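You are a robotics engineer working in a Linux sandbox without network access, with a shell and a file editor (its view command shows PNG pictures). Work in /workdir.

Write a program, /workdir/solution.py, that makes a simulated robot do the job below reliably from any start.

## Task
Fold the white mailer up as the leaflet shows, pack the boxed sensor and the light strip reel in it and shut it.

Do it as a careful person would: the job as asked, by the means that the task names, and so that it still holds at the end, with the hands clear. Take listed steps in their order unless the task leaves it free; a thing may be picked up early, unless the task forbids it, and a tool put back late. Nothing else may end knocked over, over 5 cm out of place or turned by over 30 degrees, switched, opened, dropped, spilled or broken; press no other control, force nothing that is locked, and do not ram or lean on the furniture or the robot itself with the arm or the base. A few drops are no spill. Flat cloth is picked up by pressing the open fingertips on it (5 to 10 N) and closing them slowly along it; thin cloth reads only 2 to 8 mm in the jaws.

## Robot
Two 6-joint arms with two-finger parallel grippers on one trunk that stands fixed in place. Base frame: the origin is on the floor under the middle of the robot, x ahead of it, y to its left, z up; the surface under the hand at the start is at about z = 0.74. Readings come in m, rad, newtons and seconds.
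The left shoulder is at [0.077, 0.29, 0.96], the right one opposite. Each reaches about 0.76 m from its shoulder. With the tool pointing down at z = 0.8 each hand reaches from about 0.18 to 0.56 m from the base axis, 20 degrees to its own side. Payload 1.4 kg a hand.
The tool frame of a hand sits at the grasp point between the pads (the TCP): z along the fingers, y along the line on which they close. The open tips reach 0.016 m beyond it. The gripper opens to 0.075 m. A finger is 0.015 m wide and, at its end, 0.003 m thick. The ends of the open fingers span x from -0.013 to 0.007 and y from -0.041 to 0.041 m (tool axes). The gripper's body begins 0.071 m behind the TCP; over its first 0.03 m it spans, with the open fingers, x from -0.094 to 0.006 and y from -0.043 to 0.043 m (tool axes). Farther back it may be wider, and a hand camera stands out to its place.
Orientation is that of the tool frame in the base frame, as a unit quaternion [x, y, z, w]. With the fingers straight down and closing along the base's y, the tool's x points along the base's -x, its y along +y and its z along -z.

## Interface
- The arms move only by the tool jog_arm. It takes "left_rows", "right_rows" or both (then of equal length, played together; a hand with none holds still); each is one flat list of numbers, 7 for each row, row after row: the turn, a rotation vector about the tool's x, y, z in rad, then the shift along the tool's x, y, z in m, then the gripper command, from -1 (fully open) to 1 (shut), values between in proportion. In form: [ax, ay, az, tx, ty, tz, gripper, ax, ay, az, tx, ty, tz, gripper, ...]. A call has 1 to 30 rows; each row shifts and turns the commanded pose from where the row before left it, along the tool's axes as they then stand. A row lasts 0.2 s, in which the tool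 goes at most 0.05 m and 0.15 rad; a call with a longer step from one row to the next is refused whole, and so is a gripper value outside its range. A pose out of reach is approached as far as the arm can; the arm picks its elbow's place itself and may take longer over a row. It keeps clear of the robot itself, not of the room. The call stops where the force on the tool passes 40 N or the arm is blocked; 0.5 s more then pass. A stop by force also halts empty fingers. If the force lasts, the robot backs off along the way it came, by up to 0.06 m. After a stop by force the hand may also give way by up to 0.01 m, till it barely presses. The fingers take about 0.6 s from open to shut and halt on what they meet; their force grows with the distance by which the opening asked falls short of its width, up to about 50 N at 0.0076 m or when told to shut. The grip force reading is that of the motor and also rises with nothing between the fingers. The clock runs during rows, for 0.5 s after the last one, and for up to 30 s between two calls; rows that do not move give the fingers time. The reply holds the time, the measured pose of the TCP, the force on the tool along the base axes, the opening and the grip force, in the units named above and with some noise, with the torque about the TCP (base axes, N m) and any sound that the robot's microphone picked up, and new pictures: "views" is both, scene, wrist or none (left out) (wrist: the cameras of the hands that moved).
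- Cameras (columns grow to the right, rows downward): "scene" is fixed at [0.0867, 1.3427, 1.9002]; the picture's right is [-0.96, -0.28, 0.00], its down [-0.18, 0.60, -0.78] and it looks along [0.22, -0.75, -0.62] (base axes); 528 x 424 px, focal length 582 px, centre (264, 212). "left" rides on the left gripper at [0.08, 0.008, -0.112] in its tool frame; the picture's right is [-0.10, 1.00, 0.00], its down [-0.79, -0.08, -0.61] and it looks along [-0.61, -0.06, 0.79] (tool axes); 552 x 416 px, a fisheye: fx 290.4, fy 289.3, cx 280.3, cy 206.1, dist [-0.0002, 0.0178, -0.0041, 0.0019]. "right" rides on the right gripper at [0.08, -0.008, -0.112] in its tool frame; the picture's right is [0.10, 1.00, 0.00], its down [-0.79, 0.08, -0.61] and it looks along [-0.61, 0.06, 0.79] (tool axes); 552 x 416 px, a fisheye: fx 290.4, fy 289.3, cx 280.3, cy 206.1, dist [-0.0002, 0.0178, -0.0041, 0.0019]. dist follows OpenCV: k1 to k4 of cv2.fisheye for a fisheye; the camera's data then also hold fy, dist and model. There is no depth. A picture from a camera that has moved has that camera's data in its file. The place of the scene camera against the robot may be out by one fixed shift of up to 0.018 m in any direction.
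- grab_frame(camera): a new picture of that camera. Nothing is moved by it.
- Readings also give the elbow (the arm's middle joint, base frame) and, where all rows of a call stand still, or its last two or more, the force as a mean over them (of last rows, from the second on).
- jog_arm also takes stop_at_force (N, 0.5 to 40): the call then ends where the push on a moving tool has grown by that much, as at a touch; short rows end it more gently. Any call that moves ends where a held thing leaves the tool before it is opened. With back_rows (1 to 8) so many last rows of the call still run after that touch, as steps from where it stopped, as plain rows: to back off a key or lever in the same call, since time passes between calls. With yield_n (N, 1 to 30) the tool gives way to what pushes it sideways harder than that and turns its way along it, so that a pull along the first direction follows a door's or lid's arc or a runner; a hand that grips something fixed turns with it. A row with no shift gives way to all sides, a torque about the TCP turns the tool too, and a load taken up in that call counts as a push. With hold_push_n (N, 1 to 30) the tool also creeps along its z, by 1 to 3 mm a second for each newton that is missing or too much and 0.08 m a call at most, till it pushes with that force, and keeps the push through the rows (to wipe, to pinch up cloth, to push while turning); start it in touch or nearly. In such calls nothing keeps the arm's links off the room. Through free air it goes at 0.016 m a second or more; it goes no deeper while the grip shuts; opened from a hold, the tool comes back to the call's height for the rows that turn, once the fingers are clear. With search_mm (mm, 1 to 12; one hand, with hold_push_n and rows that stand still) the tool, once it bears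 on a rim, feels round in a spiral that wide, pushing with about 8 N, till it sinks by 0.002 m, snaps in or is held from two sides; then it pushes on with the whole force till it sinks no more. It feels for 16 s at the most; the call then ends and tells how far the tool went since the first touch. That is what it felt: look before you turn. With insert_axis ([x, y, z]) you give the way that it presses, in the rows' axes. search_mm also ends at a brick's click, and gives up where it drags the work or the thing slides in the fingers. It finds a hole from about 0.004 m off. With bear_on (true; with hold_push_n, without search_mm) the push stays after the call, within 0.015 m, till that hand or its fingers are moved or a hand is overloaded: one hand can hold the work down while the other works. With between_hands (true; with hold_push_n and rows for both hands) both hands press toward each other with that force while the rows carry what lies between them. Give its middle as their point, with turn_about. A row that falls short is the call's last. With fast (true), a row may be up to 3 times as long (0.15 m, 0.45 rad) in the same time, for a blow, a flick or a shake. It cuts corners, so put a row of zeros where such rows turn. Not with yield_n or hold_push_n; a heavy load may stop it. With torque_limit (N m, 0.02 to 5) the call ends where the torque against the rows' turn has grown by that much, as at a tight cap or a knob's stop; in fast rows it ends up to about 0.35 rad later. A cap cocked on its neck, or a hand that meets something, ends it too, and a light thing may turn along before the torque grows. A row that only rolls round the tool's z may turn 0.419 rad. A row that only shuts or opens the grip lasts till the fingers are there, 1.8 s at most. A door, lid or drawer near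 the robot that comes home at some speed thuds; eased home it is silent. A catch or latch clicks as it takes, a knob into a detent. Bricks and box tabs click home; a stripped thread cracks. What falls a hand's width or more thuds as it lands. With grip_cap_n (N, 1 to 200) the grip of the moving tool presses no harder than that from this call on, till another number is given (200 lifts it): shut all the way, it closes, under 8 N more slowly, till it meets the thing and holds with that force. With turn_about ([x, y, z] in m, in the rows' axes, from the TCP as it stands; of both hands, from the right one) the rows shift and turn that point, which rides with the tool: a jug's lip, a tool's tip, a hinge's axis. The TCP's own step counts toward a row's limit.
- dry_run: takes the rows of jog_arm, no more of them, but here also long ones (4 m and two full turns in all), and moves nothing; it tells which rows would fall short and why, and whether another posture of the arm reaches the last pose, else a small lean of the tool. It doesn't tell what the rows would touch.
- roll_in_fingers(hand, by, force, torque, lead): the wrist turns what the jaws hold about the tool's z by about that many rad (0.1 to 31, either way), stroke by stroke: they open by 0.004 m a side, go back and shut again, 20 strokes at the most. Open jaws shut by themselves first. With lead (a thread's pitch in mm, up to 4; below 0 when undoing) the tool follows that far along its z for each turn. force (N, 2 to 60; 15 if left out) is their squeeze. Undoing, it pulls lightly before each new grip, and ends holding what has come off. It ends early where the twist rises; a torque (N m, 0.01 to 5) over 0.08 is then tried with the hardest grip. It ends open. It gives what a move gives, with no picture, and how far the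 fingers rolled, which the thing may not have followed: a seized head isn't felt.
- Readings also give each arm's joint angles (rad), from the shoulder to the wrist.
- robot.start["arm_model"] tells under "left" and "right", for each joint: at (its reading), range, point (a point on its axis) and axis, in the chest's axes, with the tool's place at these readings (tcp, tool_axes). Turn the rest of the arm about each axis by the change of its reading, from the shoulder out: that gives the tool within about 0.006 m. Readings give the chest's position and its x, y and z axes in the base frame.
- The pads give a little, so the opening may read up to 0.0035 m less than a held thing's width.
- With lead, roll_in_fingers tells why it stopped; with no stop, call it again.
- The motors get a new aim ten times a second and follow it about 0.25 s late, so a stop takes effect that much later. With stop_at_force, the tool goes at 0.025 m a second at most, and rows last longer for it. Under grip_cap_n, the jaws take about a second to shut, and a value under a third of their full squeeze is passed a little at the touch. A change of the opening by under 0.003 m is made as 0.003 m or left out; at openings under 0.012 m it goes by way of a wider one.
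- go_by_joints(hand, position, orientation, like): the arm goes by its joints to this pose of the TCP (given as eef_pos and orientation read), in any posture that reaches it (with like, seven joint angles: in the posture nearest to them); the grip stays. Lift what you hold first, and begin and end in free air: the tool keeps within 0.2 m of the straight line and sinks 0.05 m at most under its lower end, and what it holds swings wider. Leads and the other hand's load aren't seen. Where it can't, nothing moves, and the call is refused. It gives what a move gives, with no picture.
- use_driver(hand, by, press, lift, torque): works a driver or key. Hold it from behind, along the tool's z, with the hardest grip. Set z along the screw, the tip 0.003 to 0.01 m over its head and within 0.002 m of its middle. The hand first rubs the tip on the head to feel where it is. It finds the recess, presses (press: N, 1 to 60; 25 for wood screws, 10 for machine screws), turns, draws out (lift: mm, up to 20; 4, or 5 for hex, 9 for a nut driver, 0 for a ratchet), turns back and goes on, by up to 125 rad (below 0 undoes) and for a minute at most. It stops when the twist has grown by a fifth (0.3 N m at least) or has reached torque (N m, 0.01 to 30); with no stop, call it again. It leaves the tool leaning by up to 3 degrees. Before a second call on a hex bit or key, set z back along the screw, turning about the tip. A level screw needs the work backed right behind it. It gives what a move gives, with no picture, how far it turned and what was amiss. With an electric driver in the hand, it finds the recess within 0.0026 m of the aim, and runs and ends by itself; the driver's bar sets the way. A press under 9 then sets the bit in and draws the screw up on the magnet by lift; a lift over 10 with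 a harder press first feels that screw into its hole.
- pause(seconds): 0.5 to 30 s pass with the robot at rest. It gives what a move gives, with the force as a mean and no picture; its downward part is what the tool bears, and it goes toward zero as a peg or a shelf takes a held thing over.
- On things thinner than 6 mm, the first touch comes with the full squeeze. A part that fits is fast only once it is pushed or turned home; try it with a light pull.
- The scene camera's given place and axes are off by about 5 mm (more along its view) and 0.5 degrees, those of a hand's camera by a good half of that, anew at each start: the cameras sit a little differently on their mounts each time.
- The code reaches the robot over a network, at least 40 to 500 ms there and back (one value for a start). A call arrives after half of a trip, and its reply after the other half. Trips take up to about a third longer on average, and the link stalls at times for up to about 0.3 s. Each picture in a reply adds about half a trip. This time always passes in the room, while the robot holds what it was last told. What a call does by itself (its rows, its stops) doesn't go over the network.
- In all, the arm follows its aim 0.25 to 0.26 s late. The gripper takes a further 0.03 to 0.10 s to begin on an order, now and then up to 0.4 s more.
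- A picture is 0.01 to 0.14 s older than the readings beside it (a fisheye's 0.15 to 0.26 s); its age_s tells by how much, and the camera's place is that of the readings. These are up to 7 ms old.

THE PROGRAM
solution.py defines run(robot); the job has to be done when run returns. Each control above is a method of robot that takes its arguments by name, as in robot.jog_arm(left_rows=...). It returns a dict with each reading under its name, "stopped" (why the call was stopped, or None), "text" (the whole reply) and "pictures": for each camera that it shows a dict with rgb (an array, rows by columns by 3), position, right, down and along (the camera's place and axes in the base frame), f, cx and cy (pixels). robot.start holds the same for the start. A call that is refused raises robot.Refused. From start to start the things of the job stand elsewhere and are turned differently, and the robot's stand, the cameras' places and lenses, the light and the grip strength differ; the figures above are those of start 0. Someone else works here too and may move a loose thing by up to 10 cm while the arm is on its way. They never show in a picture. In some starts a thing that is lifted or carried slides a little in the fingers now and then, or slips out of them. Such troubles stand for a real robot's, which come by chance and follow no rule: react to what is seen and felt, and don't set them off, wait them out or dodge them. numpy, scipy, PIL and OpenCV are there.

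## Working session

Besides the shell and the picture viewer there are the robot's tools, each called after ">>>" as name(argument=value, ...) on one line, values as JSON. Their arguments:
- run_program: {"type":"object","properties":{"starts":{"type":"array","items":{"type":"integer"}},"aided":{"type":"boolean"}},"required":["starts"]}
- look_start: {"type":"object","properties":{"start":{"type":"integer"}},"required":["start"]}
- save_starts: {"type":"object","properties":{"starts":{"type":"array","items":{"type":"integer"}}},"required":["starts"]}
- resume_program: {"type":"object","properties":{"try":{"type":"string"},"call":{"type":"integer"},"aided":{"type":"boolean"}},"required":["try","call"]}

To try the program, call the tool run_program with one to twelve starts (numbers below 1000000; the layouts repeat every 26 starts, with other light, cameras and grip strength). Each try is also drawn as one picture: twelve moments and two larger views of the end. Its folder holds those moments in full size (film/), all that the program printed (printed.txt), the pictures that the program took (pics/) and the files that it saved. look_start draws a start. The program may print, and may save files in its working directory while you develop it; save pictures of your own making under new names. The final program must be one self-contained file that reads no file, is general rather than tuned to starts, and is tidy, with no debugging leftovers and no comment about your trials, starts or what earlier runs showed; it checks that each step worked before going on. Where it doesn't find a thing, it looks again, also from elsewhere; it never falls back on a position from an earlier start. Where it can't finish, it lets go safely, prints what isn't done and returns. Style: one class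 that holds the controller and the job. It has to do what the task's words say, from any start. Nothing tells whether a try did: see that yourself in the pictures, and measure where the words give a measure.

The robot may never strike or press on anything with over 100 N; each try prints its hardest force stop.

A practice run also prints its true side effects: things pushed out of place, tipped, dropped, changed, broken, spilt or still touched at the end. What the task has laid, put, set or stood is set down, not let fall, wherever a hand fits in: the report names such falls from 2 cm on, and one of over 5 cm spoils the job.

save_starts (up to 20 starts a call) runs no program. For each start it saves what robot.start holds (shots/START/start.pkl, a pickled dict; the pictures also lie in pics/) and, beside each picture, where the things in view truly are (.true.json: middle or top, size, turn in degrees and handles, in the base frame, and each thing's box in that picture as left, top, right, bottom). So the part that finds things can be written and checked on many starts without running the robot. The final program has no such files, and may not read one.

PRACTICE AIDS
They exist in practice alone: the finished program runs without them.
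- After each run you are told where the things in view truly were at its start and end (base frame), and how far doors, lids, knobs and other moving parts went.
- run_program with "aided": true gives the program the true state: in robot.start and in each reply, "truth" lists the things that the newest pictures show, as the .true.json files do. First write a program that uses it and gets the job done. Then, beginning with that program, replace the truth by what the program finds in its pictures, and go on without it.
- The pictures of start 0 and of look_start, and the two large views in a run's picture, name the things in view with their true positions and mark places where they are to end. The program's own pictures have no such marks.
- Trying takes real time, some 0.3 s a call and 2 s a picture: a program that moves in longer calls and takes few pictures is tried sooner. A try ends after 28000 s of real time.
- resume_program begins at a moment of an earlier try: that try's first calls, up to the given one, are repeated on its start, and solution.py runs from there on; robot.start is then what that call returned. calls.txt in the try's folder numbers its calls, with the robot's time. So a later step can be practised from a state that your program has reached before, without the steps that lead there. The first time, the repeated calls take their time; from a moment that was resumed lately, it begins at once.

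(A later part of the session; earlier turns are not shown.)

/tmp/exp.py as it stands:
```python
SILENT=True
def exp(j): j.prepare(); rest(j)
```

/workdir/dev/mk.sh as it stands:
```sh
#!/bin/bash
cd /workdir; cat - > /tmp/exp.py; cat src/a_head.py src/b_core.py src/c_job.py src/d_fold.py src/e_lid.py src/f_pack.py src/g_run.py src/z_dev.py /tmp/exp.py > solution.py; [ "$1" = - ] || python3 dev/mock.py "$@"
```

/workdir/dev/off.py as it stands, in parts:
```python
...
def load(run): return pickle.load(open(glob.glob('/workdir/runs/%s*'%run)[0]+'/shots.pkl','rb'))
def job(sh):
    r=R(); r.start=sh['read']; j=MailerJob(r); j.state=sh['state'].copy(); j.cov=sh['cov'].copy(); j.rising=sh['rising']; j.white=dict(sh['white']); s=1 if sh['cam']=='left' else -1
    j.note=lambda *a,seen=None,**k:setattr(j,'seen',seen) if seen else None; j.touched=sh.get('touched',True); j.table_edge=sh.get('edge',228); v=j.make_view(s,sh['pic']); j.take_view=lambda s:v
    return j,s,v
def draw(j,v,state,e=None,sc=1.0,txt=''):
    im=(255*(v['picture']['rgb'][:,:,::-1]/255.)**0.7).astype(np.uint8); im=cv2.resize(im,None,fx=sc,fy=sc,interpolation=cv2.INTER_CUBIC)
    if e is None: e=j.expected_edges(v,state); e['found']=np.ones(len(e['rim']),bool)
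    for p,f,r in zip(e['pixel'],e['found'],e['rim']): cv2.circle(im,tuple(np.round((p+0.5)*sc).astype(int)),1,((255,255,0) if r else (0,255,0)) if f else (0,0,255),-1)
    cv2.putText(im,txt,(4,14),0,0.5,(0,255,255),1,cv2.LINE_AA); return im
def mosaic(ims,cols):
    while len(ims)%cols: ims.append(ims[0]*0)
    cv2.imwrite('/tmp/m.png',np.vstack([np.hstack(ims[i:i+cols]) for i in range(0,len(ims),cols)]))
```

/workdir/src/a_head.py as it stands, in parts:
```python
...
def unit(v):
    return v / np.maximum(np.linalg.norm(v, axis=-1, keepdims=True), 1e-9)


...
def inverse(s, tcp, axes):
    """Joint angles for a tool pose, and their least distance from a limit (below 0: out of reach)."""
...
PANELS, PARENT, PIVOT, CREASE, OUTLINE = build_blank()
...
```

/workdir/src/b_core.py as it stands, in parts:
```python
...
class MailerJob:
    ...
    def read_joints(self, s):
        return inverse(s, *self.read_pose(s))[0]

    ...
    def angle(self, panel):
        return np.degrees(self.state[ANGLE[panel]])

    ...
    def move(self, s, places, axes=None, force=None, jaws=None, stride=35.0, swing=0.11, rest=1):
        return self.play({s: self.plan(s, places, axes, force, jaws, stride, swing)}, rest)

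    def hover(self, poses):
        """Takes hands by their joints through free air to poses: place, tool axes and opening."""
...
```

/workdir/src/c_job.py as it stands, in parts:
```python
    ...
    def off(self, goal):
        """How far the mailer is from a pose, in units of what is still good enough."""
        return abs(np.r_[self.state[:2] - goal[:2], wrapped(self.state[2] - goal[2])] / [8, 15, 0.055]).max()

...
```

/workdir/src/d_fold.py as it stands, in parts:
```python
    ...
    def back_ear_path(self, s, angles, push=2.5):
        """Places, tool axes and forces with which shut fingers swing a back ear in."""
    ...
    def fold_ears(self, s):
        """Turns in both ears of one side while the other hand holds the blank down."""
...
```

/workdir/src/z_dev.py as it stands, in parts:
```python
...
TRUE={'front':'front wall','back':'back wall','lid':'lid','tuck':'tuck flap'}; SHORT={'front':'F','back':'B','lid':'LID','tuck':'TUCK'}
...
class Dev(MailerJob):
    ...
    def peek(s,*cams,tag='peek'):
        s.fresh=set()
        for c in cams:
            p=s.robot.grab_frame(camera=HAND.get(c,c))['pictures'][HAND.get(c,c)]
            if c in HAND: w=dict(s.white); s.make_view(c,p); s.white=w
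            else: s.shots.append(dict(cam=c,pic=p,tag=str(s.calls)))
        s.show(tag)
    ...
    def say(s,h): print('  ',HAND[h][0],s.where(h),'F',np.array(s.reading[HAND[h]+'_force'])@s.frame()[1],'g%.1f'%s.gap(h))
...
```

```bash
cd /workdir; awk '/CK fold_front/,0' runs/104_start27/log.txt | cut -c1-150 | tail -32; echo; awk '/CK fold_back/,0' runs/104_start41/log.txt | cut -c1-150
```

```text
  #17 Llook  | 442 18 -1.6 d [8 3] 0.6
   land 1.7 [ 1.8 -2.3  8. ]
   hover [ -97.5 -155.8    1.1] [ 0.9 -0.9 -2. ]
   gap 2.2 [-96.5 -98.5  12.7]
   peak [ -68.9 -107.    34.5]
  #18 peek F=57 B=3 Rfe=4 | 442 18 -1.6 d [8 3] -0.4 tilt 3
  #19 Rlook F=27 B=0 Rfe=21 | 444 17 0.0 d [8 3] -0.0
   peak [-20.7 -62.5  11.5]
  #20 peek F=116 Rfe=11 Ro=-4 Rt=3 | 444 17 0.0 d [30 -4] 12.0 tilt 1
  #21 Rlook F=67(78)! Rfe=15(-36)! Ro=0 | 453 7 11.6 d [22  2] 0.4
  #22 Llook Rfe=15(-36)! | 465 9 11.5 d [10  2] 0.5
  #23 Rlook  | 467 10 11.8 d [7 2] 0.2
   peak [ -2.6 -63.    3.2]
  #24 peek  | 467 10 11.8 d [7 2] 0.2
  #25 Rlook Lfe=0(-14)! Rfe=15(-34)! | 468 10 11.5 d [6 2] 0.5
  #26 Llook Lfe=0(-14)! Rfe=15(-34)! | 468 8 11.9 d [7 4] 0.1
  #27 Rlook Lfe=0(-14)! | 467 9 11.8 d [7 3] 0.2
   !! 181 ['stopped in row 2 (left hand): the force on the tool passed its limit at 40 N (the readings are from after the stop); the commanded pose is
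   peak [ -6.1 -66.4   0.7]
  #28 peek F=102 Rfe=9 | 467 9 11.8 d [53  4] 19.2
  #29 RLOOKFAIL F=69(88)! Lfe=-1(-36)! Rfe=10(-36)! | 467 9 11.8 d [53  5] 19.2
  #30 Rlook F=69(91)! Lfe=-1(-8)! Rfe=11(-12)! | 509 21 31.3 d [ 9 -1] -0.3
   drag -0.61 1.0 [  0 137   0] [   0 -137    0]
   expected [402.3 -15.3] 2.36
  #31 LLOOKFAIL F=55(91)! Lfe=-1(-8)! Rfe=10(-12)! | 402 -15 2.4 d [89 67] 36.6
  #32 RLOOKFAIL F=55(91)! Lfe=-1(-8)! Rfe=10(-12)! | 402 -15 2.4 d [89 67] 36.6
  #33 LLOOKFAIL F=55(91)! Lfe=-1(-8)! Rfe=10(-12)! | 402 -15 2.4 d [89 67] 36.6
  #34 LLOOKFAIL F=55(91)! Lfe=-1(-8)! Rfe=10(-12)! | 402 -15 2.4 d [89 67] 36.6
  #35 LLOOKFAIL F=55(91)! Lfe=-1(-8)! Rfe=10(-12)! | 402 -15 2.4 d [89 67] 36.6
  #36 LLOOKFAIL F=55(91)! Lfe=-1(-8)! Rfe=10(-12)! | 402 -15 2.4 d [89 67] 36.6
  #39 peek  | 402 -15 2.4 d [89 67] 36.6
UNFINISHED the mailer is not to be seen as it should be

== CK fold_back 220 340.8
  #40 Llook  | 403 -1 0.3 d [16  5] -0.3
   gap 61.2 [163.6  73.6   2. ] -1.2 0.62
   gap 49.8 [168.4  72.9  -9.8] [ 0.9  2.8 20.7]
  #41 peek Lw=47 | 403 -1 0.3 d [16  6] -0.3
  #42 Llook Lw=17 | 399 -7 0.6 d [13  6] -0.6
  #43 Rlook  | 398 -6 0.4 d [14  4] -0.4
   land 3.21 [-2.5  0.5  7.7]
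   hover [186.8 150.5   3.1] [-1.  -1.  -1.2]
  #44 Rlook B=43 | 390 -6 0.7 d [16  3] 0.3 tilt 1
   peak
  #45 peek B=139 LID=12 Lbe=-5 Lw=-4 Rbe=-5 | 390 -6 0.7 d [14  2] 0.3
  #46 Llook B=78 Lbe=-1 Lw=6 Rbe=-1 | 387 -8 1.5 d [17  3] -0.5
== CK fold_ears(-1) 285 440.4
  #47 Llook  | 387 -8 1.4 d [17  3] -0.4
  #48 Rlook  | 390 -6 1.3 d [14  2] -0.3
   !! 296 ['stopped in row 5 (right hand): the force on the tool passed its limit at 40 N (the readings are from after the stop); the commanded pose i
   peak
  #49 peek B=113 Lbe=-4 Lo=3 Rbe=27 Ro=-11 Rw=-11 | 390 -6 1.3 d [19 37] 1.7 tilt 5
  #50 RLOOKFAIL B=78(40)! Lo=0 Rbe=13(0)! Rw=0 | 390 -6 1.3 d [-24  49] -14.3
  #51 RLOOKFAIL B=78(90)! LID=0 | 390 -6 1.3 d [-24  49] -14.3
  #52 RLOOKFAIL B=78(100)! | 390 -6 1.3 d [-24  48] -14.3
  #53 RLOOKFAIL B=78(98)! Rbe=13(2)! | 390 -6 1.3 d [-24  48] -14.3
  #54 RLOOKFAIL B=78(98)! Rbe=13(2)! | 390 -6 1.3 d [-24  48] -14.3
  #57 peek  | 390 -6 1.3 d [-24  48] -14.3
UNFINISHED the mailer is not to be seen as it should be
```

```bash
cd /workdir; sed -n 286,299p runs/104_start41/calls.txt | cut -c1-170; echo; sed -n 286,299p runs/093_start41/calls.txt | cut -c1-170; diff <(grep -A14 "def fold_back_ear" old/src_093/d_fold.py) <(grep -A14 "def fold_back_ear" src/d_fold.py); diff old/src_093/b_core.py src/b_core.py;  grep -c go_by runs/104*/calls.txt
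```

```text
286 441.6 s jog_arm
287 441.8 s grab_frame
288 444.2 s jog_arm
289 445.5 s jog_arm
290 446.7 s jog_arm
291 448.0 s jog_arm
292 449.1 s jog_arm
293 450.3 s jog_arm
294 450.5 s grab_frame
295 453.8 s jog_arm
296 455.3 s jog_arm
297 456.6 s jog_arm
298 457.8 s jog_arm
299 459.1 s jog_arm

286 434.1 s jog_arm
287 434.3 s grab_frame
288 436.6 s jog_arm
289 437.8 s jog_arm
290 439.1 s jog_arm
291 440.3 s jog_arm
292 441.4 s jog_arm
293 442.6 s jog_arm
294 442.8 s grab_frame
295 446.2 s jog_arm
296 447.9 s jog_arm
297 449.3 s jog_arm
298 450.4 s jog_arm
299 451.4 s jog_arm
409a410
>             self.resync(s)
runs/104_start27/calls.txt:0
runs/104_start30/calls.txt:0
runs/104_start34/calls.txt:0
runs/104_start36/calls.txt:0
runs/104_start41/calls.txt:1
runs/104_start44/calls.txt:1
runs/104_start48/calls.txt:0
runs/104_start50/calls.txt:0
```

```bash
cd /workdir; cat dev/off.py; ls runs/104_start41 runs/104_start41/film
```

```text
import sys,pickle,glob,json,time,warnings,numpy as np
warnings.simplefilter('ignore')
exec(''.join(open('/workdir/src/%s.py'%n).read() for n in('a_head','b_core','c_job','d_fold','e_lid','f_pack','g_run')))
exec(open('/workdir/src/z_dev.py').read().split('class Spy')[0])
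class R: pass
def load(run): return pickle.load(open(glob.glob('/workdir/runs/%s*'%run)[0]+'/shots.pkl','rb'))
def job(sh):
    r=R(); r.start=sh['read']; j=MailerJob(r); j.state=sh['state'].copy(); j.cov=sh['cov'].copy(); j.rising=sh['rising']; j.white=dict(sh['white']); s=1 if sh['cam']=='left' else -1
    j.note=lambda *a,seen=None,**k:setattr(j,'seen',seen) if seen else None; j.touched=sh.get('touched',True); j.table_edge=sh.get('edge',228); v=j.make_view(s,sh['pic']); j.take_view=lambda s:v
    return j,s,v
def draw(j,v,state,e=None,sc=1.0,txt=''):
    im=(255*(v['picture']['rgb'][:,:,::-1]/255.)**0.7).astype(np.uint8); im=cv2.resize(im,None,fx=sc,fy=sc,interpolation=cv2.INTER_CUBIC)
    if e is None: e=j.expected_edges(v,state); e['found']=np.ones(len(e['rim']),bool)
    for p,f,r in zip(e['pixel'],e['found'],e['rim']): cv2.circle(im,tuple(np.round((p+0.5)*sc).astype(int)),1,((255,255,0) if r else (0,255,0)) if f else (0,0,255),-1)
    cv2.putText(im,txt,(4,14),0,0.5,(0,255,255),1,cv2.LINE_AA); return im
def mosaic(ims,cols):
    while len(ims)%cols: ims.append(ims[0]*0)
    cv2.imwrite('/tmp/m.png',np.vstack([np.hstack(ims[i:i+cols]) for i in range(0,len(ims),cols)]))
runs/104_start41:
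calls.txt
film
film.png
log.txt
pics
printed.txt
shots.pkl
solution.py

runs/104_start41/film:
00_0s.png
01_30s.png
02_59s.png
03_86s.png
04_114s.png
05_144s.png
06_185s.png
07_232s.png
08_289s.png
09_360s.png
10_445s.png
11_500s.png
```

```bash
cd /workdir; python3 - <<'E'
exec(open('dev/off.py').read())
np.set_printoptions(precision=1,suppress=True,linewidth=200)
ims=[]
for run,k in (('104_start41',48),('104_start36',46),('104_start48',40),('093_start41',45)):
    S=load(run); j,s,v=job(S[k]); j.state=S[k]['after']
    print(run,{SHORT[p]:round(j.angle(p)) for p in PANELS[1:]}, 'true',{SHORT[p]:round(S[k]['truth'][n]['now']) for p,n in TRUE.items() if n in S[k]['truth']})
    ims.append(draw(j,v,j.state,txt=run))
mosaic(ims,2)
E
```

```text
104_start41 {'F': 92, 'B': 80, 'LID': 0, 'TUCK': 0, 'Lfe': -41, 'Lbe': 0, 'Lo': 0, 'Lt': 0, 'Li': 21, 'Lw': 5, 'Rfe': -41, 'Rbe': 0, 'Ro': 0, 'Rt': 0, 'Ri': 21, 'Rw': 0} true {'F': 91, 'B': 78, 'LID': 1, 'TUCK': 0, 'Lfe': -40, 'Lbe': -1, 'Lo': 0, 'Lt': 0, 'Li': 20, 'Lw': 6, 'Rfe': -41, 'Rbe': -1, 'Ro': 0, 'Rt': 0, 'Ri': 20, 'Rw': 0}
104_start36 {'F': 92, 'B': 78, 'LID': 0, 'TUCK': 0, 'Lfe': -43, 'Lbe': 0, 'Lo': 0, 'Lt': 0, 'Li': 17, 'Lw': 6, 'Rfe': -42, 'Rbe': 0, 'Ro': 0, 'Rt': 0, 'Ri': 20, 'Rw': 0} true {'F': 91, 'B': 78, 'LID': 1, 'TUCK': 0, 'Lfe': -42, 'Lbe': -1, 'Lo': 0, 'Lt': 1, 'Li': 17, 'Lw': 6, 'Rfe': -42, 'Rbe': -1, 'Ro': 0, 'Rt': 1, 'Ri': 18, 'Rw': 0}
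104_start48 {'F': 86, 'B': 78, 'LID': 0, 'TUCK': 0, 'Lfe': -22, 'Lbe': 0, 'Lo': 0, 'Lt': 0, 'Li': 19, 'Lw': 6, 'Rfe': -22, 'Rbe': 0, 'Ro': 0, 'Rt': 0, 'Ri': 19, 'Rw': 0} true {'F': 84, 'B': 77, 'LID': 1, 'TUCK': 0, 'Lfe': -22, 'Lbe': -1, 'Lo': 0, 'Lt': 0, 'Li': 17, 'Lw': 5, 'Rfe': -22, 'Rbe': -1, 'Ro': 0, 'Rt': 1, 'Ri': 18, 'Rw': 0}
093_start41 {'F': 92, 'B': 78, 'LID': 0, 'TUCK': 0, 'Lfe': -41, 'Lbe': 0, 'Lo': 0, 'Lt': 0, 'Li': 19, 'Lw': 6, 'Rfe': -42, 'Rbe': 0, 'Ro': 0, 'Rt': 0, 'Ri': 19, 'Rw': 0} true {'F': 91, 'B': 77, 'LID': 1, 'TUCK': 0, 'Lfe': -42, 'Lbe': -1, 'Lo': 0, 'Lt': 1, 'Li': 17, 'Lw': 6, 'Rfe': -42, 'Rbe': -1, 'Ro': 0, 'Rt': 1, 'Ri': 17, 'Rw': 0}
```

View /tmp/m.png

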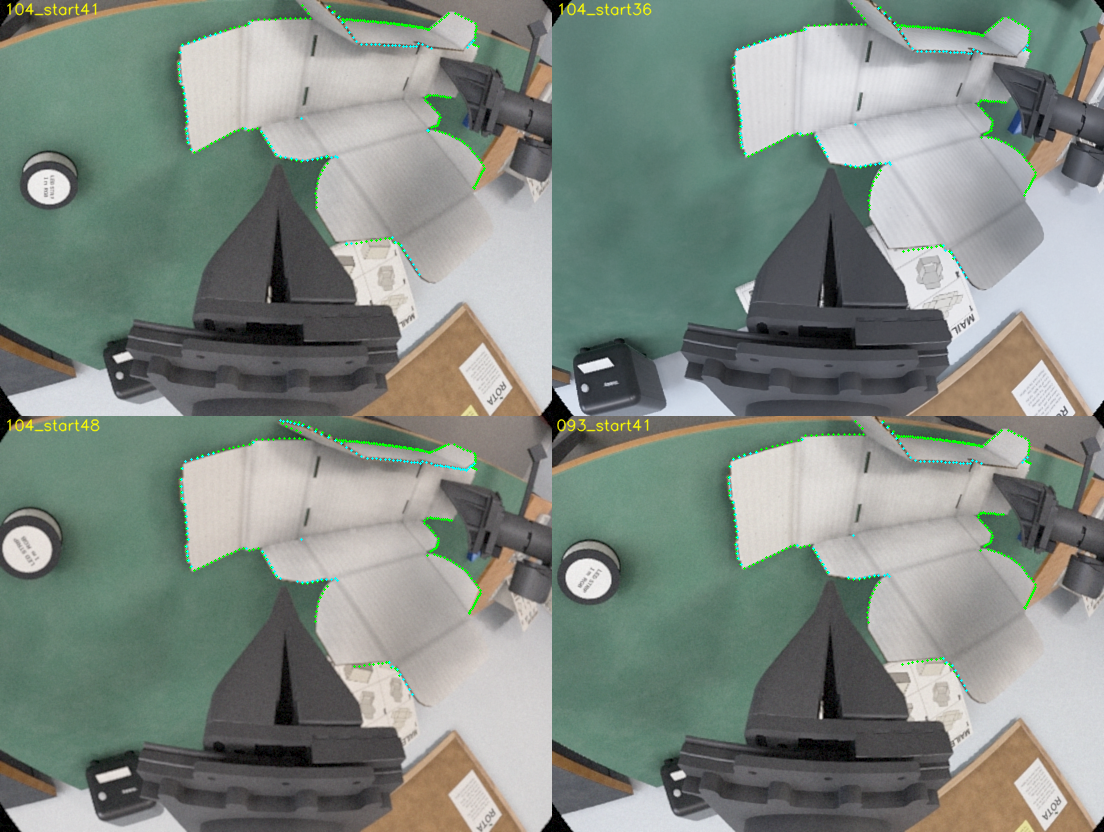

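```bash
cd /workdir; grep CK runs/104_start36/log.txt; sed -n 283,289p runs/104_start36/calls.txt; cat > /tmp/be.py <<'E'
def exp(j):
    def fb(s):
        start = j.angle(("back ear", s))
        places, axes, forces = j.back_ear_path(s, [start] + [a for a in (20, 42, 64, 86, 106, 124, 140, 152) if a > start + 8])
        clear = places[0] - 12 * unit(forces[0])
        print(clear, j.lag[s]*1000)
        j.hover({s: (clear - 70 * axes[0][:, 2] + 30 * Z, axes[0], 0)}); j.say(s); j.peek(s)
        print(j.read_joints(s)*100, inverse(s,*j.command[s]))
        for d in 30,15,0:
            j.move(s, clear - d * axes[0][:, 2], rest=2); j.say(s); j.peek(s); print(j.read_joints(s)*100)
        j.peek('scene')
        assert 0
    j.fold_back_ear=fb
    j.fold_ears(-1)
E
dev/mk.sh - < /tmp/be.py
```

```text
== CK make_room('sensor') 13 22.3
== CK make_room('reel') 31 50.9
== CK fold_front 55 85.7
== CK fold_back 212 302.4
== CK fold_ears(-1) 277 400.8
283 407.8 s jog_arm
284 409.0 s jog_arm
285 409.1 s grab_frame
286 412.1 s jog_arm
287 413.7 s jog_arm
288 414.9 s jog_arm
289 416.1 s jog_arm
```

>>> resume_program(try="104_start36", call=277, aided=true)

```text
start 36: the program ran to its end; ended at 417 s after 17 calls; force stops 0; side effects: kit mailer left side is still touched; picture: runs/105_start36/film.png
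truly, at the start (base frame, m): white mailer middle [0.336, -0.157, 0.741], turned -66.0 degrees; boxed sensor middle [0.484, 0.18, 0.749], turned 110.0 degrees; white mailer inside top [0.339, -0.156, 0.743], turned -66.0 degrees; light strip reel middle [0.245, -0.411, 0.748], turned -173.0 degrees; white mailer right front ear middle [0.303, -0.297, 0.741], turned to -0.0 degrees (shut 90.0, open 0.0); white mailer right wall top middle [0.4, -0.303, 0.741], turned to 0.0 degrees (shut 90.0, open 0.0); white mailer right inner wall middle [0.414, -0.335, 0.741], turned to 0.0 degrees (shut 90.0, open 0.0); white mailer right outer wall middle [0.386, -0.271, 0.741], turned to -0.0 degrees (shut 90.0, open 0.0); white mailer front wall middle [0.255, -0.193, 0.741], turned to 0.0 degrees (shut 90.0, open 0.0); white mailer right back ear middle [0.461, -0.227, 0.741], turned to 0.0 degrees (shut 90.0, open 0.0); white mailer back wall middle [0.416, -0.122, 0.741], turned to -0.0 degrees (shut 90.0, open 0.0); white mailer left front ear middle [0.21, -0.087, 0.741], turned to -0.0 degrees (shut 90.0, open 0.0); white mailer right lid wing middle [0.538, -0.183, 0.741], turned to 0.0 degrees (shut 90.0, open 0.0); white mailer left outer wall middle [0.285, -0.043, 0.741], turned to -0.0 degrees (shut 90.0, open 0.0); white mailer lid middle [0.495, -0.087, 0.741], turned to -0.0 degrees (shut 90.0, open 0.0); white mailer left back ear middle [0.368, -0.017, 0.741], turned to 0.0 degrees (shut 90.0, open 0.0)
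truly, at the end (base frame, m): white mailer middle [0.376, -0.01, 0.742], turned -90.0 degrees; boxed sensor middle [0.487, 0.354, 0.749], turned 180.0 degrees; white mailer inside top [0.38, -0.01, 0.743], turned -90.0 degrees; light strip reel middle [0.354, -0.461, 0.748], turned 127.0 degrees; white mailer left wall top middle [0.377, 0.15, 0.741], turned to 1.0 degrees (shut 90.0, open 0.0); white mailer right back ear middle [0.438, -0.125, 0.771], turned to -0.9 degrees (shut 90.0, open 0.0); white mailer left inner wall middle [0.377, 0.183, 0.751], turned to 16.7 degrees (shut 90.0, open 0.0); white mailer left outer wall middle [0.377, 0.115, 0.741], turned to -0.1 degrees (shut 90.0, open 0.0); white mailer left front ear middle [0.304, 0.099, 0.772], turned to -41.7 degrees (shut 90.0, open 0.0); white mailer right wall top middle [0.374, -0.17, 0.742], turned to 1.0 degrees (shut 90.0, open 0.0); white mailer right outer wall middle [0.375, -0.135, 0.742], turned to -0.0 degrees (shut 90.0, open 0.0); white mailer left back ear middle [0.44, 0.105, 0.771], turned to -0.9 degrees (shut 90.0, open 0.0); white mailer right inner wall middle [0.374, -0.202, 0.752], turned to 17.9 degrees (shut 90.0, open 0.0); white mailer right lid wing middle [0.455, -0.116, 0.857], turned to 0.0 degrees (shut 90.0, open 0.0); white mailer back wall middle [0.439, -0.01, 0.772], turned to 77.6 degrees (shut 90.0, open 0.0); white mailer left lid wing middle [0.455, 0.095, 0.858], turned to 6.4 degrees (shut 90.0, open 0.0)
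truly, parts that move: white mailer right front ear turns from 90 (shut) to 0 (open) degrees: -0 at the start, -78.5 to 51.9 on the way, -41.7 at the end; white mailer right wall top turns from 90 (shut) to 0 (open) degrees: 0 at the start, -0.1 to 8.6 on the way, 1 at the end; white mailer right inner wall turns from 90 (shut) to 0 (open) degrees: 0 at the start, 0 to 45.4 on the way, 17.9 at the end; white mailer right outer wall turns from 90 (shut) to 0 (open) degrees: -0 at the start, -7.1 to 1 on the way, -0 at the end; white mailer front wall turns from 90 (shut) to 0 (open) degrees: 0 at the start, 0 to 161.2 on the way, 91.2 at the end; white mailer right back ear turns from 90 (shut) to 0 (open) degrees: 0 at the start, -5.7 to 0 on the way, -0.9 at the end; white mailer back wall turns from 90 (shut) to 0 (open) degrees: -0 at the start, -0 to 83.5 on the way, 77.6 at the end; white mailer left front ear turns from 90 (shut) to 0 (open) degrees: -0 at the start, -78.5 to -0 on the way, -41.7 at the end
== fold_ears(-1)
  #0 Llook F=91 B=78 Lfe=-42 Li=17 Lw=6 Rfe=-42 Ri=18 | 373 -4 0.3 d [ 3 -3] -0.3
  #1 Rlook  | 376 -3 0.0 d [ 0 -4] -0.0
[  78.1 -130.    11.9] [[ -5.1 -18.7 -17.3  -5.1  -8.1  -6.4]
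 [  3.3  16.9  -2.9  14.7  12.    8.4]]
   r [  76.  -179.5   93.6] F [-4.1  0.8  0.4] g0.0
  #2 peek  | 376 -3 0.0 d [ 0 -4] -0.0
[ -3.   82.8 138.7 100.   83.5  -1.5] (array([-0. ,  0.9,  1.4,  1. ,  0.8, -0. ]), np.float64(0.5259421914345672))
   r [  78.  -151.9   34.5] F [-0.8 -0.1  0.7] g0.0
  #3 peek  | 376 -3 0.0 d [ 0 -4] -0.0
[  3.5  93.6 144.9  76.9  83.    7.5]
   r [  81.4 -141.8   26.3] F [ 0.5 -0.3  0.5] g0.0
  #4 peek  | 376 -3 0.0 d [ 0 -4] -0.0
[  5.7  95.3 145.4  71.3  82.9  10.8]
   r [  81.4 -130.8   15.5] F [0.  0.5 1.3] g0.0
  #5 peek  | 376 -3 0.0 d [ 0 -4] -0.0
[  8.   97.6 146.1  66.1  82.8  14. ]
  #6 peek  | 376 -3 0.0 d [ 0 -4] -0.0
ASSERT
```

```bash
cd /workdir; awk '/CK fold_flaps/,0' runs/104_start34/log.txt | cut -c1-130 | grep -v "gap\|swung\|peak" | head -50
```

```text
== CK fold_flaps(1) 587 959.4
  #84 Rlook Lt=80(90)! Rt=80(90)! Ri=100(90)! | 421 -83 -1.7 d [3 8] 0.7
  #85 Llook Lt=80(90)! Rt=80(90)! Ri=100(90)! | 411 -4 -0.7 d [3 9] 0.7
  #86 peek B=85 LID=-29 TUCK=110 | 411 -4 -0.7 d [4 8] 0.7
  #87 Llook B=91 LID=-9 TUCK=59(65)! Li=99(90)! Rt=80(90)! Ri=101(90)! | 415 -4 -2.3 d [2 8] 1.3
  #88 Llook TUCK=59(65)! Li=99(90)! Rt=80(90)! Ri=101(90)! | 415 -5 -2.2 d [2 9] 1.2
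  #89 Llook Lt=80(90)! Rt=80(90)! Ri=101(90)! | 415 -5 -2.3 d [2 9] 1.3
  #90 peek LID=19 TUCK=46 Lw=18 | 415 -5 -2.3 d [-2  7] 2.3
   creased 0.6 [ 59.8  46.9 127.9]
  #91 peek LID=8 | 415 -5 -2.3 d [-2  7] 2.3
  #92 Llook LID=4 TUCK=47(65)! Lt=80(90)! Lw=16(90)! Rt=80(90)! Ri=100(90)! | 404 -2 2.5 d [ 2 12] 0.5
== CK fold_flaps(-1) 648 1067.0
  #93 Llook TUCK=47(65)! Lt=80(90)! Li=99(90)! Lw=16(90)! Rt=80(90)! Ri=99(90)! | 405 -1 1.3 d [ 2 11] 0.7
  #94 Rlook TUCK=47(65)! Lt=81(90)! Li=100(90)! Lw=16(90)! Ri=99(90)! | 406 -2 0.5 d [2 9] 1.5
  #95 Rlook TUCK=47(65)! Lt=81(90)! Li=100(90)! Lw=16(90)! Ri=99(90)! | 405 -2 0.7 d [3 9] 1.3
  #96 Rlook Lt=81(90)! Li=100(90)! Lw=16(90)! Rt=80(90)! | 405 -1 1.0 d [3 8] 1.0
  #97 peek LID=-1 Rt=83 Ri=96 Rw=131 | 405 -1 1.0 d [1 8] -0.0 tilt 1
   creased 6.3 [ 58.6 -48.8 121.5]
  #98 peek LID=7 Rw=172 | 405 -1 1.0 d [3 8] 1.0
  #99 Rlook TUCK=48(65)! Lt=81(90)! Li=100(90)! Lw=16(90)! Rt=83(90)! Ri=96(90)! Rw=99(92)! | 404 1 0.6 d [4 6] 1.4
  #100 Rlook LID=5 TUCK=48(65)! Lt=80(90)! Li=99(90)! Lw=16(90)! Rt=83(90)! Ri=96(90)! Rw=98(92)! | 403 -0 1.7 d [5 7] 0.3
  #101 Llook TUCK=48(66)! Lt=80(90)! Li=99(90)! Lw=16(90)! Rt=83(90)! Ri=96(90)! Rw=98(92)! | 405 -1 1.6 d [3 8] 0.4
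== CK lower_lid(1) 695 1150.8
   lowered 45.6
  #102 peek LID=68 TUCK=107 Lt=95 Li=86 Lw=-11 | 405 -1 1.6 d [22  4] 0.4
   pushed [ 1.4 -0.7 -0.8]
  #103 peek F=89 LID=74 TUCK=101 Lw=-15 | 405 -1 1.6 d [ 2 11] 8.4
   pushed [ 7.9 -4.8  8. ]
  #104 peek LID=82 TUCK=97 Lw=-21 | 405 -1 1.6 d [ 0 12] 8.4
   pushed [ 5.  -4.9  7. ]
  #105 peek LID=89 TUCK=91 Lw=-26 | 405 -1 1.6 d [ 0 12] 8.4
   pushed [ 5.3 -5.4  2.4]
  #106 peek  | 405 -1 1.6 d [ 0 12] 8.4
   pressed [ 9.9 -9.8  7.8]
  #107 peek  | 405 -1 1.6 d [ 0 12] 8.4
  #108 Llook Lt=95(90)! Lw=-26(90)! Rt=83(90)! Rw=98(92)! | 400 2 7.4 d [5 8] 2.6
DONE
```

```bash
cd /workdir; python3 - <<'E'
exec(open('dev/off.py').read())
np.set_printoptions(precision=1,suppress=True,linewidth=200)
ims=[]; S=load('104_start34')
for k in (89,90,92,93):
    j,s,v=job(S[k]); j.state=S[k].get('after',j.state)
    ims.append(draw(j,v,j.state,txt=str(k)))
mosaic(ims,2)
E
for s in 30 44 50; do awk '/CK fold_flaps/,/CK lower/' runs/104_start$s/log.txt | grep -A1 "swung\|creased" | grep -v "^--" | cut -c1-70 | paste - - ; done;  awk '/CK fold_flaps/,/CK lower/' runs/104_start34/log.txt | grep -A1 "swung\|creased" | grep -v "^--" | cut -c1-70 | paste - -
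```

```text
   swung [-3.  -0.5 -0.7]	  #96 peek TUCK=58 Lw=128 | 418 -6 -2.1 d [-7 -3] 0.1
   creased 5.6 [ 59.1  52.  122.3]	  #97 peek LID=6 Lw=172 | 418 -6 -2.1 d [-5 -3] -1.9
   swung [-1.9  1.8 -3.5]	  #103 peek Rw=127 | 419 -6 0.4 d [-8 -2] -1.4
   creased 6.3 [ 57.9 -49.5 123.3]	  #104 peek LID=7 Rw=172 | 419 -6 0.4 d [-6 -1] -0.4
   swung [-3.7 -0.3 -2. ]	  #97 peek TUCK=58 Lw=131 | 415 -8 -1.9 d [16  4] 1.9
   creased 6.5 [ 58.7  50.6 123. ]	  #98 peek LID=6 Lw=172 | 415 -8 -1.9 d [19  4] -0.1
   swung [-8.3  7.4  8. ]	  #104 peek LID=11 Rw=33 | 410 7 0.5 d [ 8 10] -0.5
   creased 0.0 [ 63.5 -50.5 117.9]	  #105 peek LID=6 | 410 7 0.5 d [13 16] 2.5
   swung [-4.1 -0.3 -0.2]	  #109 peek Rw=125 | 392 7 -3.9 d [21  3] 2.9
   creased 5.1 [ 62.2 -52.5 123.3]	  #110 peek LID=7 Rw=172 | 392 7 -3.9 d [22  3] 3.9
   swung [-3.4  0.5 -1.7]	  #95 peek TUCK=58 Lw=131 | 412 -3 -1.5 d [-4  3] 0.5
   creased 6.2 [ 58.3  50.9 121.6]	  #96 peek LID=6 Lw=172 | 412 -3 -1.5 d [-1  2] -0.5
   swung [-3.2  0.1  1.6]	  #102 peek Rw=130 | 412 0 0.8 d [-4  3] -0.8
   creased 5.9 [ 58.8 -50.9 121.6]	  #103 peek LID=8 Rw=172 | 412 0 0.8 d [-2  4] 0.2
   swung [-2.3 11.5 -5.3]	  #90 peek LID=19 TUCK=46 Lw=18 | 415 -5 -2.3 d [-2  7] 2.3
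   creased 0.6 [ 59.8  46.9 127.9]	  #91 peek LID=8 | 415 -5 -2.3 d [-2  7] 2.3
   swung [-6.4  0.  -1. ]	  #97 peek LID=-1 Rt=83 Ri=96 Rw=131 | 405 -1 1.0 d [1 8] -0.0 tilt 1
   creased 6.3 [ 58.6 -48.8 121.5]	  #98 peek LID=7 Rw=172 | 405 -1 1.0 d [3 8] 1.0
```

View /tmp/m.png

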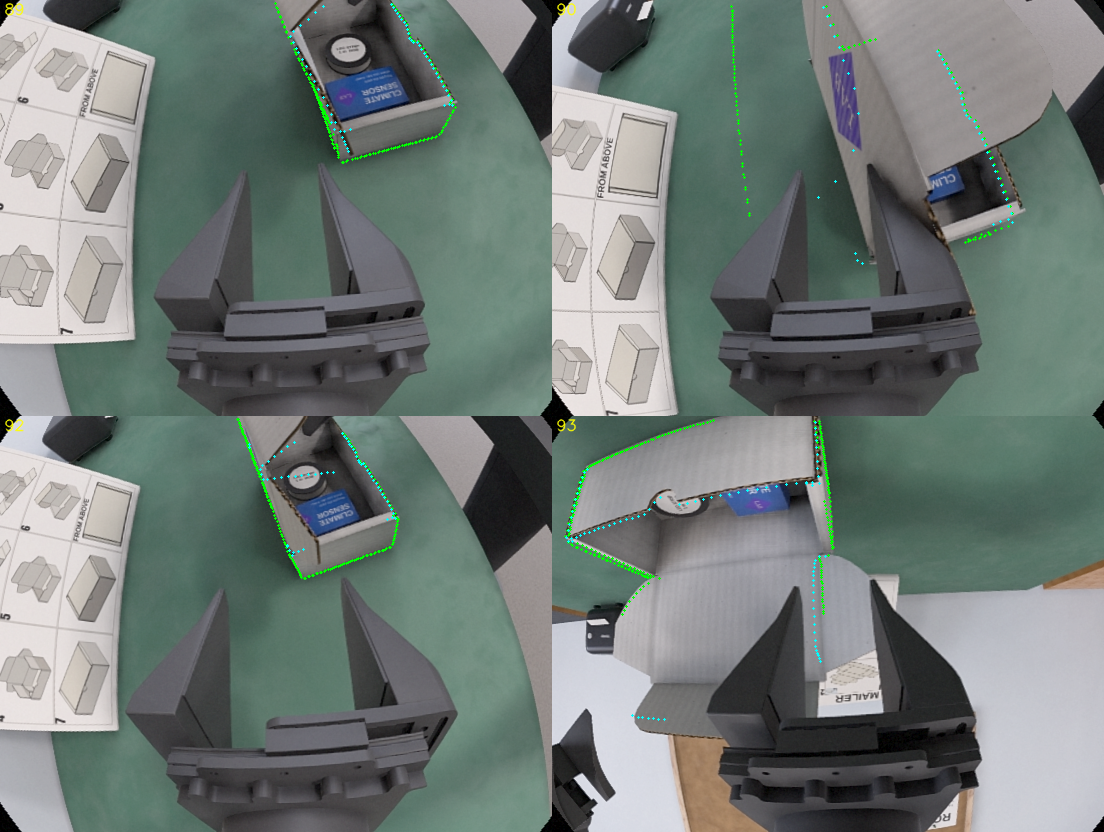

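```bash
cd /workdir; awk '/CK fold_side/,/CK fold_flaps/' runs/104_start34/log.txt | sed 's/ [LR][ti]=[0-9]*([0-9]*)!//g' | cut -c1-140 | grep -v "gap \|rocked\|hover\|land\|open" ; grep -h -B2 LOOKFAIL runs/104_start{30,44,50}/log.txt | cut -c1-90 | grep -v "^--"
```

```text
== CK fold_side(-1) 373 617.5
   drag 1.19 1.0 [  0 137   0] [   0 -137    0]
   expected [412.4  -1.1] 0.98
  #51 Llook B=64 | 412 -1 0.4 d [ 5 12] 0.6
  #52 Rlook  | 413 1 0.6 d [ 4 10] 0.4
  #53 Llook  | 413 1 0.6 d [ 4 10] 0.4
  #54 Rlook B=86 Lbe=90 | 406 3 1.2 d [3 8] 0.8
   back 87.22 38.0
  #55 Rlook  | 406 3 1.3 d [3 8] 0.7
   peak
  #56 peek Rfe=89 Rbe=89 Ro=84 | 406 3 1.3 d [ 1 12] -0.3
  #57 Rlook  | 401 4 0.0 d [ 6 11] 1.0
== CK roll_side(-1) 418 687.3
   bent [0.2 8.2 2.7] [86.7 80.6 54.4 89.1 89.3 86.4]
   !! 435 ['stopped in row 2 (right hand): the held thing left the tool; the commanded pose is now the measured one']
   !! 436 ['stopped in row 1 (right hand): the held thing left the tool; the commanded pose is now the measured one']
   squeezed 9.6 [ -7.9 -86.6  21.5] [ 90.4  69.1 110.9  90.   89.9  86.7]
   leant 9.0 9.3 [ -4.4 -67.7  22.1] -3.63 0.0 [ 90.4  68.9 111.1  89.9  89.9  87.3]
   leant 13.0 9.9 [ -0.9 -41.6  23.3] -5.09 0.0 [ 90.4  72.4 107.7  90.   90.   87.3]
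   leant 17.0 12.6 [  2.  -12.4  23.3] -8.45 0.0 [ 90.4  77.8 102.4  90.   90.   87.3]
   !! 451 ['heard: click, click']
   leant 21.0 14.7 [ 5.3 19.4 23.2] -11.19 2.0 [ 90.4  79.7 100.6  90.   89.9  87.3]
  #59 RLOOKFAIL Lbe=78(92)! Ro=90(40)! | 401 4 0.0 d [ 20 127] 3.0
  #60 Rlook | 419 116 1.6 d [ 2 14] 1.4
  #62 Rlook  | 420 123 2.0 d [1 8] 1.0
== CK fold_side(1) 464 754.3
  #63 Rlook | 421 122 1.1 d [0 9] 1.9
  #64 Llook | 408 -2 1.0 d [ 1 12] 1.0
   peak
  #65 peek Lfe=90 Lbe=89 Lo=89 Li=16 | 408 -2 0.9 d [ 0 10] 1.1
  #66 Llook | 404 -2 1.0 d [ 4 10] 1.0
== CK roll_side(1) 497 810.0
   bent [ 2.  -7.1  5.9] [87.7 88.  49.  89.3 89.4 87.7]
   squeezed 9.6 [-8.8 87.5 21.2] [ 90.4  71.6 108.5  90.   89.9  87.7]
   leant 9.0 9.6 [-4.5 66.8 19.6] 3.97 0.0 [ 90.4  72.3 107.8  90.   89.9  87.6]
   leant 13.0 11.1 [-0.9 40.5 19.6] 5.93 0.0 [ 90.4  76.3 103.9  90.   90.   87.7]
   !! 526 ['heard: click, click']
   leant 17.0 14.4 [ 3.1 16.5 19.2] 9.78 2.0 [ 90.4  79.8 100.6  90.   90.   87.7]
  #68 LLOOKFAIL B=89 Lo=90(43)! | 404 -2 1.0 d [ 19 -75] -2.0
  #69 Llook | 423 -87 -1.1 d [ 1 11] 0.1
  #71 Llook | 422 -85 -1.4 d [2 9] 0.4 tilt 1
== CK pack('sensor') 539 871.8
== make_room('sensor')
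   spotted [414.  382.   -1.5] [418.  378.   -1.5]
   taken 50.7 [ 7.7 -1.3 20.6]
  #73 peek  | 422 -85 -1.4 d [2 9] 0.4
  #74 Llook | 421 -85 -1.2 d [3 9] 0.2
   down [ 8.6 32.5  9.4] [-3.3  2.3  3. ] 49.8
  #75 peek  | 421 -85 -1.2 d [3 9] 0.2
  #76 Llook | 420 -86 -1.5 d [ 4 10] 0.5
   inside 1.0 [ 5.3 32.2  0. ] 0.57
== CK pack('reel') 562 915.4
== make_room('reel')
   spotted [ 356. -362.    0.] [ 352. -364.    0.]
   taken 54.6 [ 9.2 -3.5 20.1]
  #79 peek  | 420 -86 -1.5 d [ 4 10] 0.5
  #80 Rlook | 419 -85 -1.3 d [4 9] 0.3
   down [  6.3 -31.5   9.4] [-2.7 -1.4  4. ] 54.6
  #81 peek  | 419 -85 -1.3 d [4 9] 0.3
  #82 Rlook | 421 -84 -1.4 d [3 8] 0.4
   inside 1.0 [  4.  -32.1   0. ] 0.6
== CK fold_flaps(1) 587 959.4
   leant 17.0 15.2 [  0.3 -40.9  19.7] -9.81 2.0 [ 90.4  79.9 100.4  90.   90.   87. ]
   open 38.1 [  0.5 -40.1  19.9] [89.6 80.2 99.  89.5 89.5 87.7]
  #62 RLOOKFAIL Ro=90(40)! Rt=80(0)! Ri=99(20)! | 405 2 1.4 d [ 8 51] 0.6
   leant 13.0 12.2 [-3.1 49.8 18.4] 6.45 2.0 [ 90.4  79.8 100.6  90.   90.   87.6]
   open 37.7 [-0.4 45.3 20.2] [89.6 80.  99.3 89.5 89.5 88.9]
  #71 LLOOKFAIL B=89 Lo=90(38)! Lt=80(0)! Li=99(20)! Rt=81(90)! | 403 -4 -0.2 d [  7 -48] 
   drag 1.12 1.0 [  0 190   0] [ 88 -45   0]
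   expected [388.7  -0.8] 0.09
  #17 LLOOKFAIL  | 389 -1 0.1 d [-5 -1] -8.1
   leant 13.0 12.6 [  5.4 -46.6  20. ] -7.32 2.0 [ 90.4  79.5 100.8  90.   90.   87.4]
   open 37.7 [ 16.6 -35.   20.9] [89.6 79.6 99.7 89.5 89.5 87.6]
  #63 RLOOKFAIL Ro=90(41)! Rt=80(0)! Ri=99(16)! | 393 5 0.2 d [36 53] 2.8
   !! 516 ["left hand out of reach, approached as far as the arm can: row 1 (row 1: the ar
   open 38.1 [ 5.3 28.7 33.7] [89.6 79.8 99.5 89.5 89.5 88.8]
  #72 LLOOKFAIL Lo=90(43)! Lt=80(0)! Li=99(18)! Rt=81(90)! | 401 -6 0.4 d [ 27 -48] -2.4
   leant 17.0 14.3 [ -2.1 -18.3  20.6] -8.52 2.0 [ 90.4  79.6 100.7  90.   90.   86.9]
   open 38.1 [ 0.1 -8.4 26.7] [89.6 79.6 99.7 89.5 89.5 87.7]
  #64 RLOOKFAIL Lbe=74(95)! Ro=90(39)! Rt=80(0)! Ri=99(21)! | 398 6 2.8 d [10 84] 2.2
   leant 17.0 14.3 [ 7.2 16.1 20.4] 8.93 2.0 [ 90.4  79.7 100.6  90.   90.   87.8]
   open 38.1 [10.4  7.7 23. ] [89.6 79.8 99.4 89.5 89.5 89. ]
  #73 LLOOKFAIL B=89 Lo=90(39)! Lt=80(0)! Li=99(21)! Rt=80(90)! Ri=99(90)! | 404 -5 -0.1 d
```

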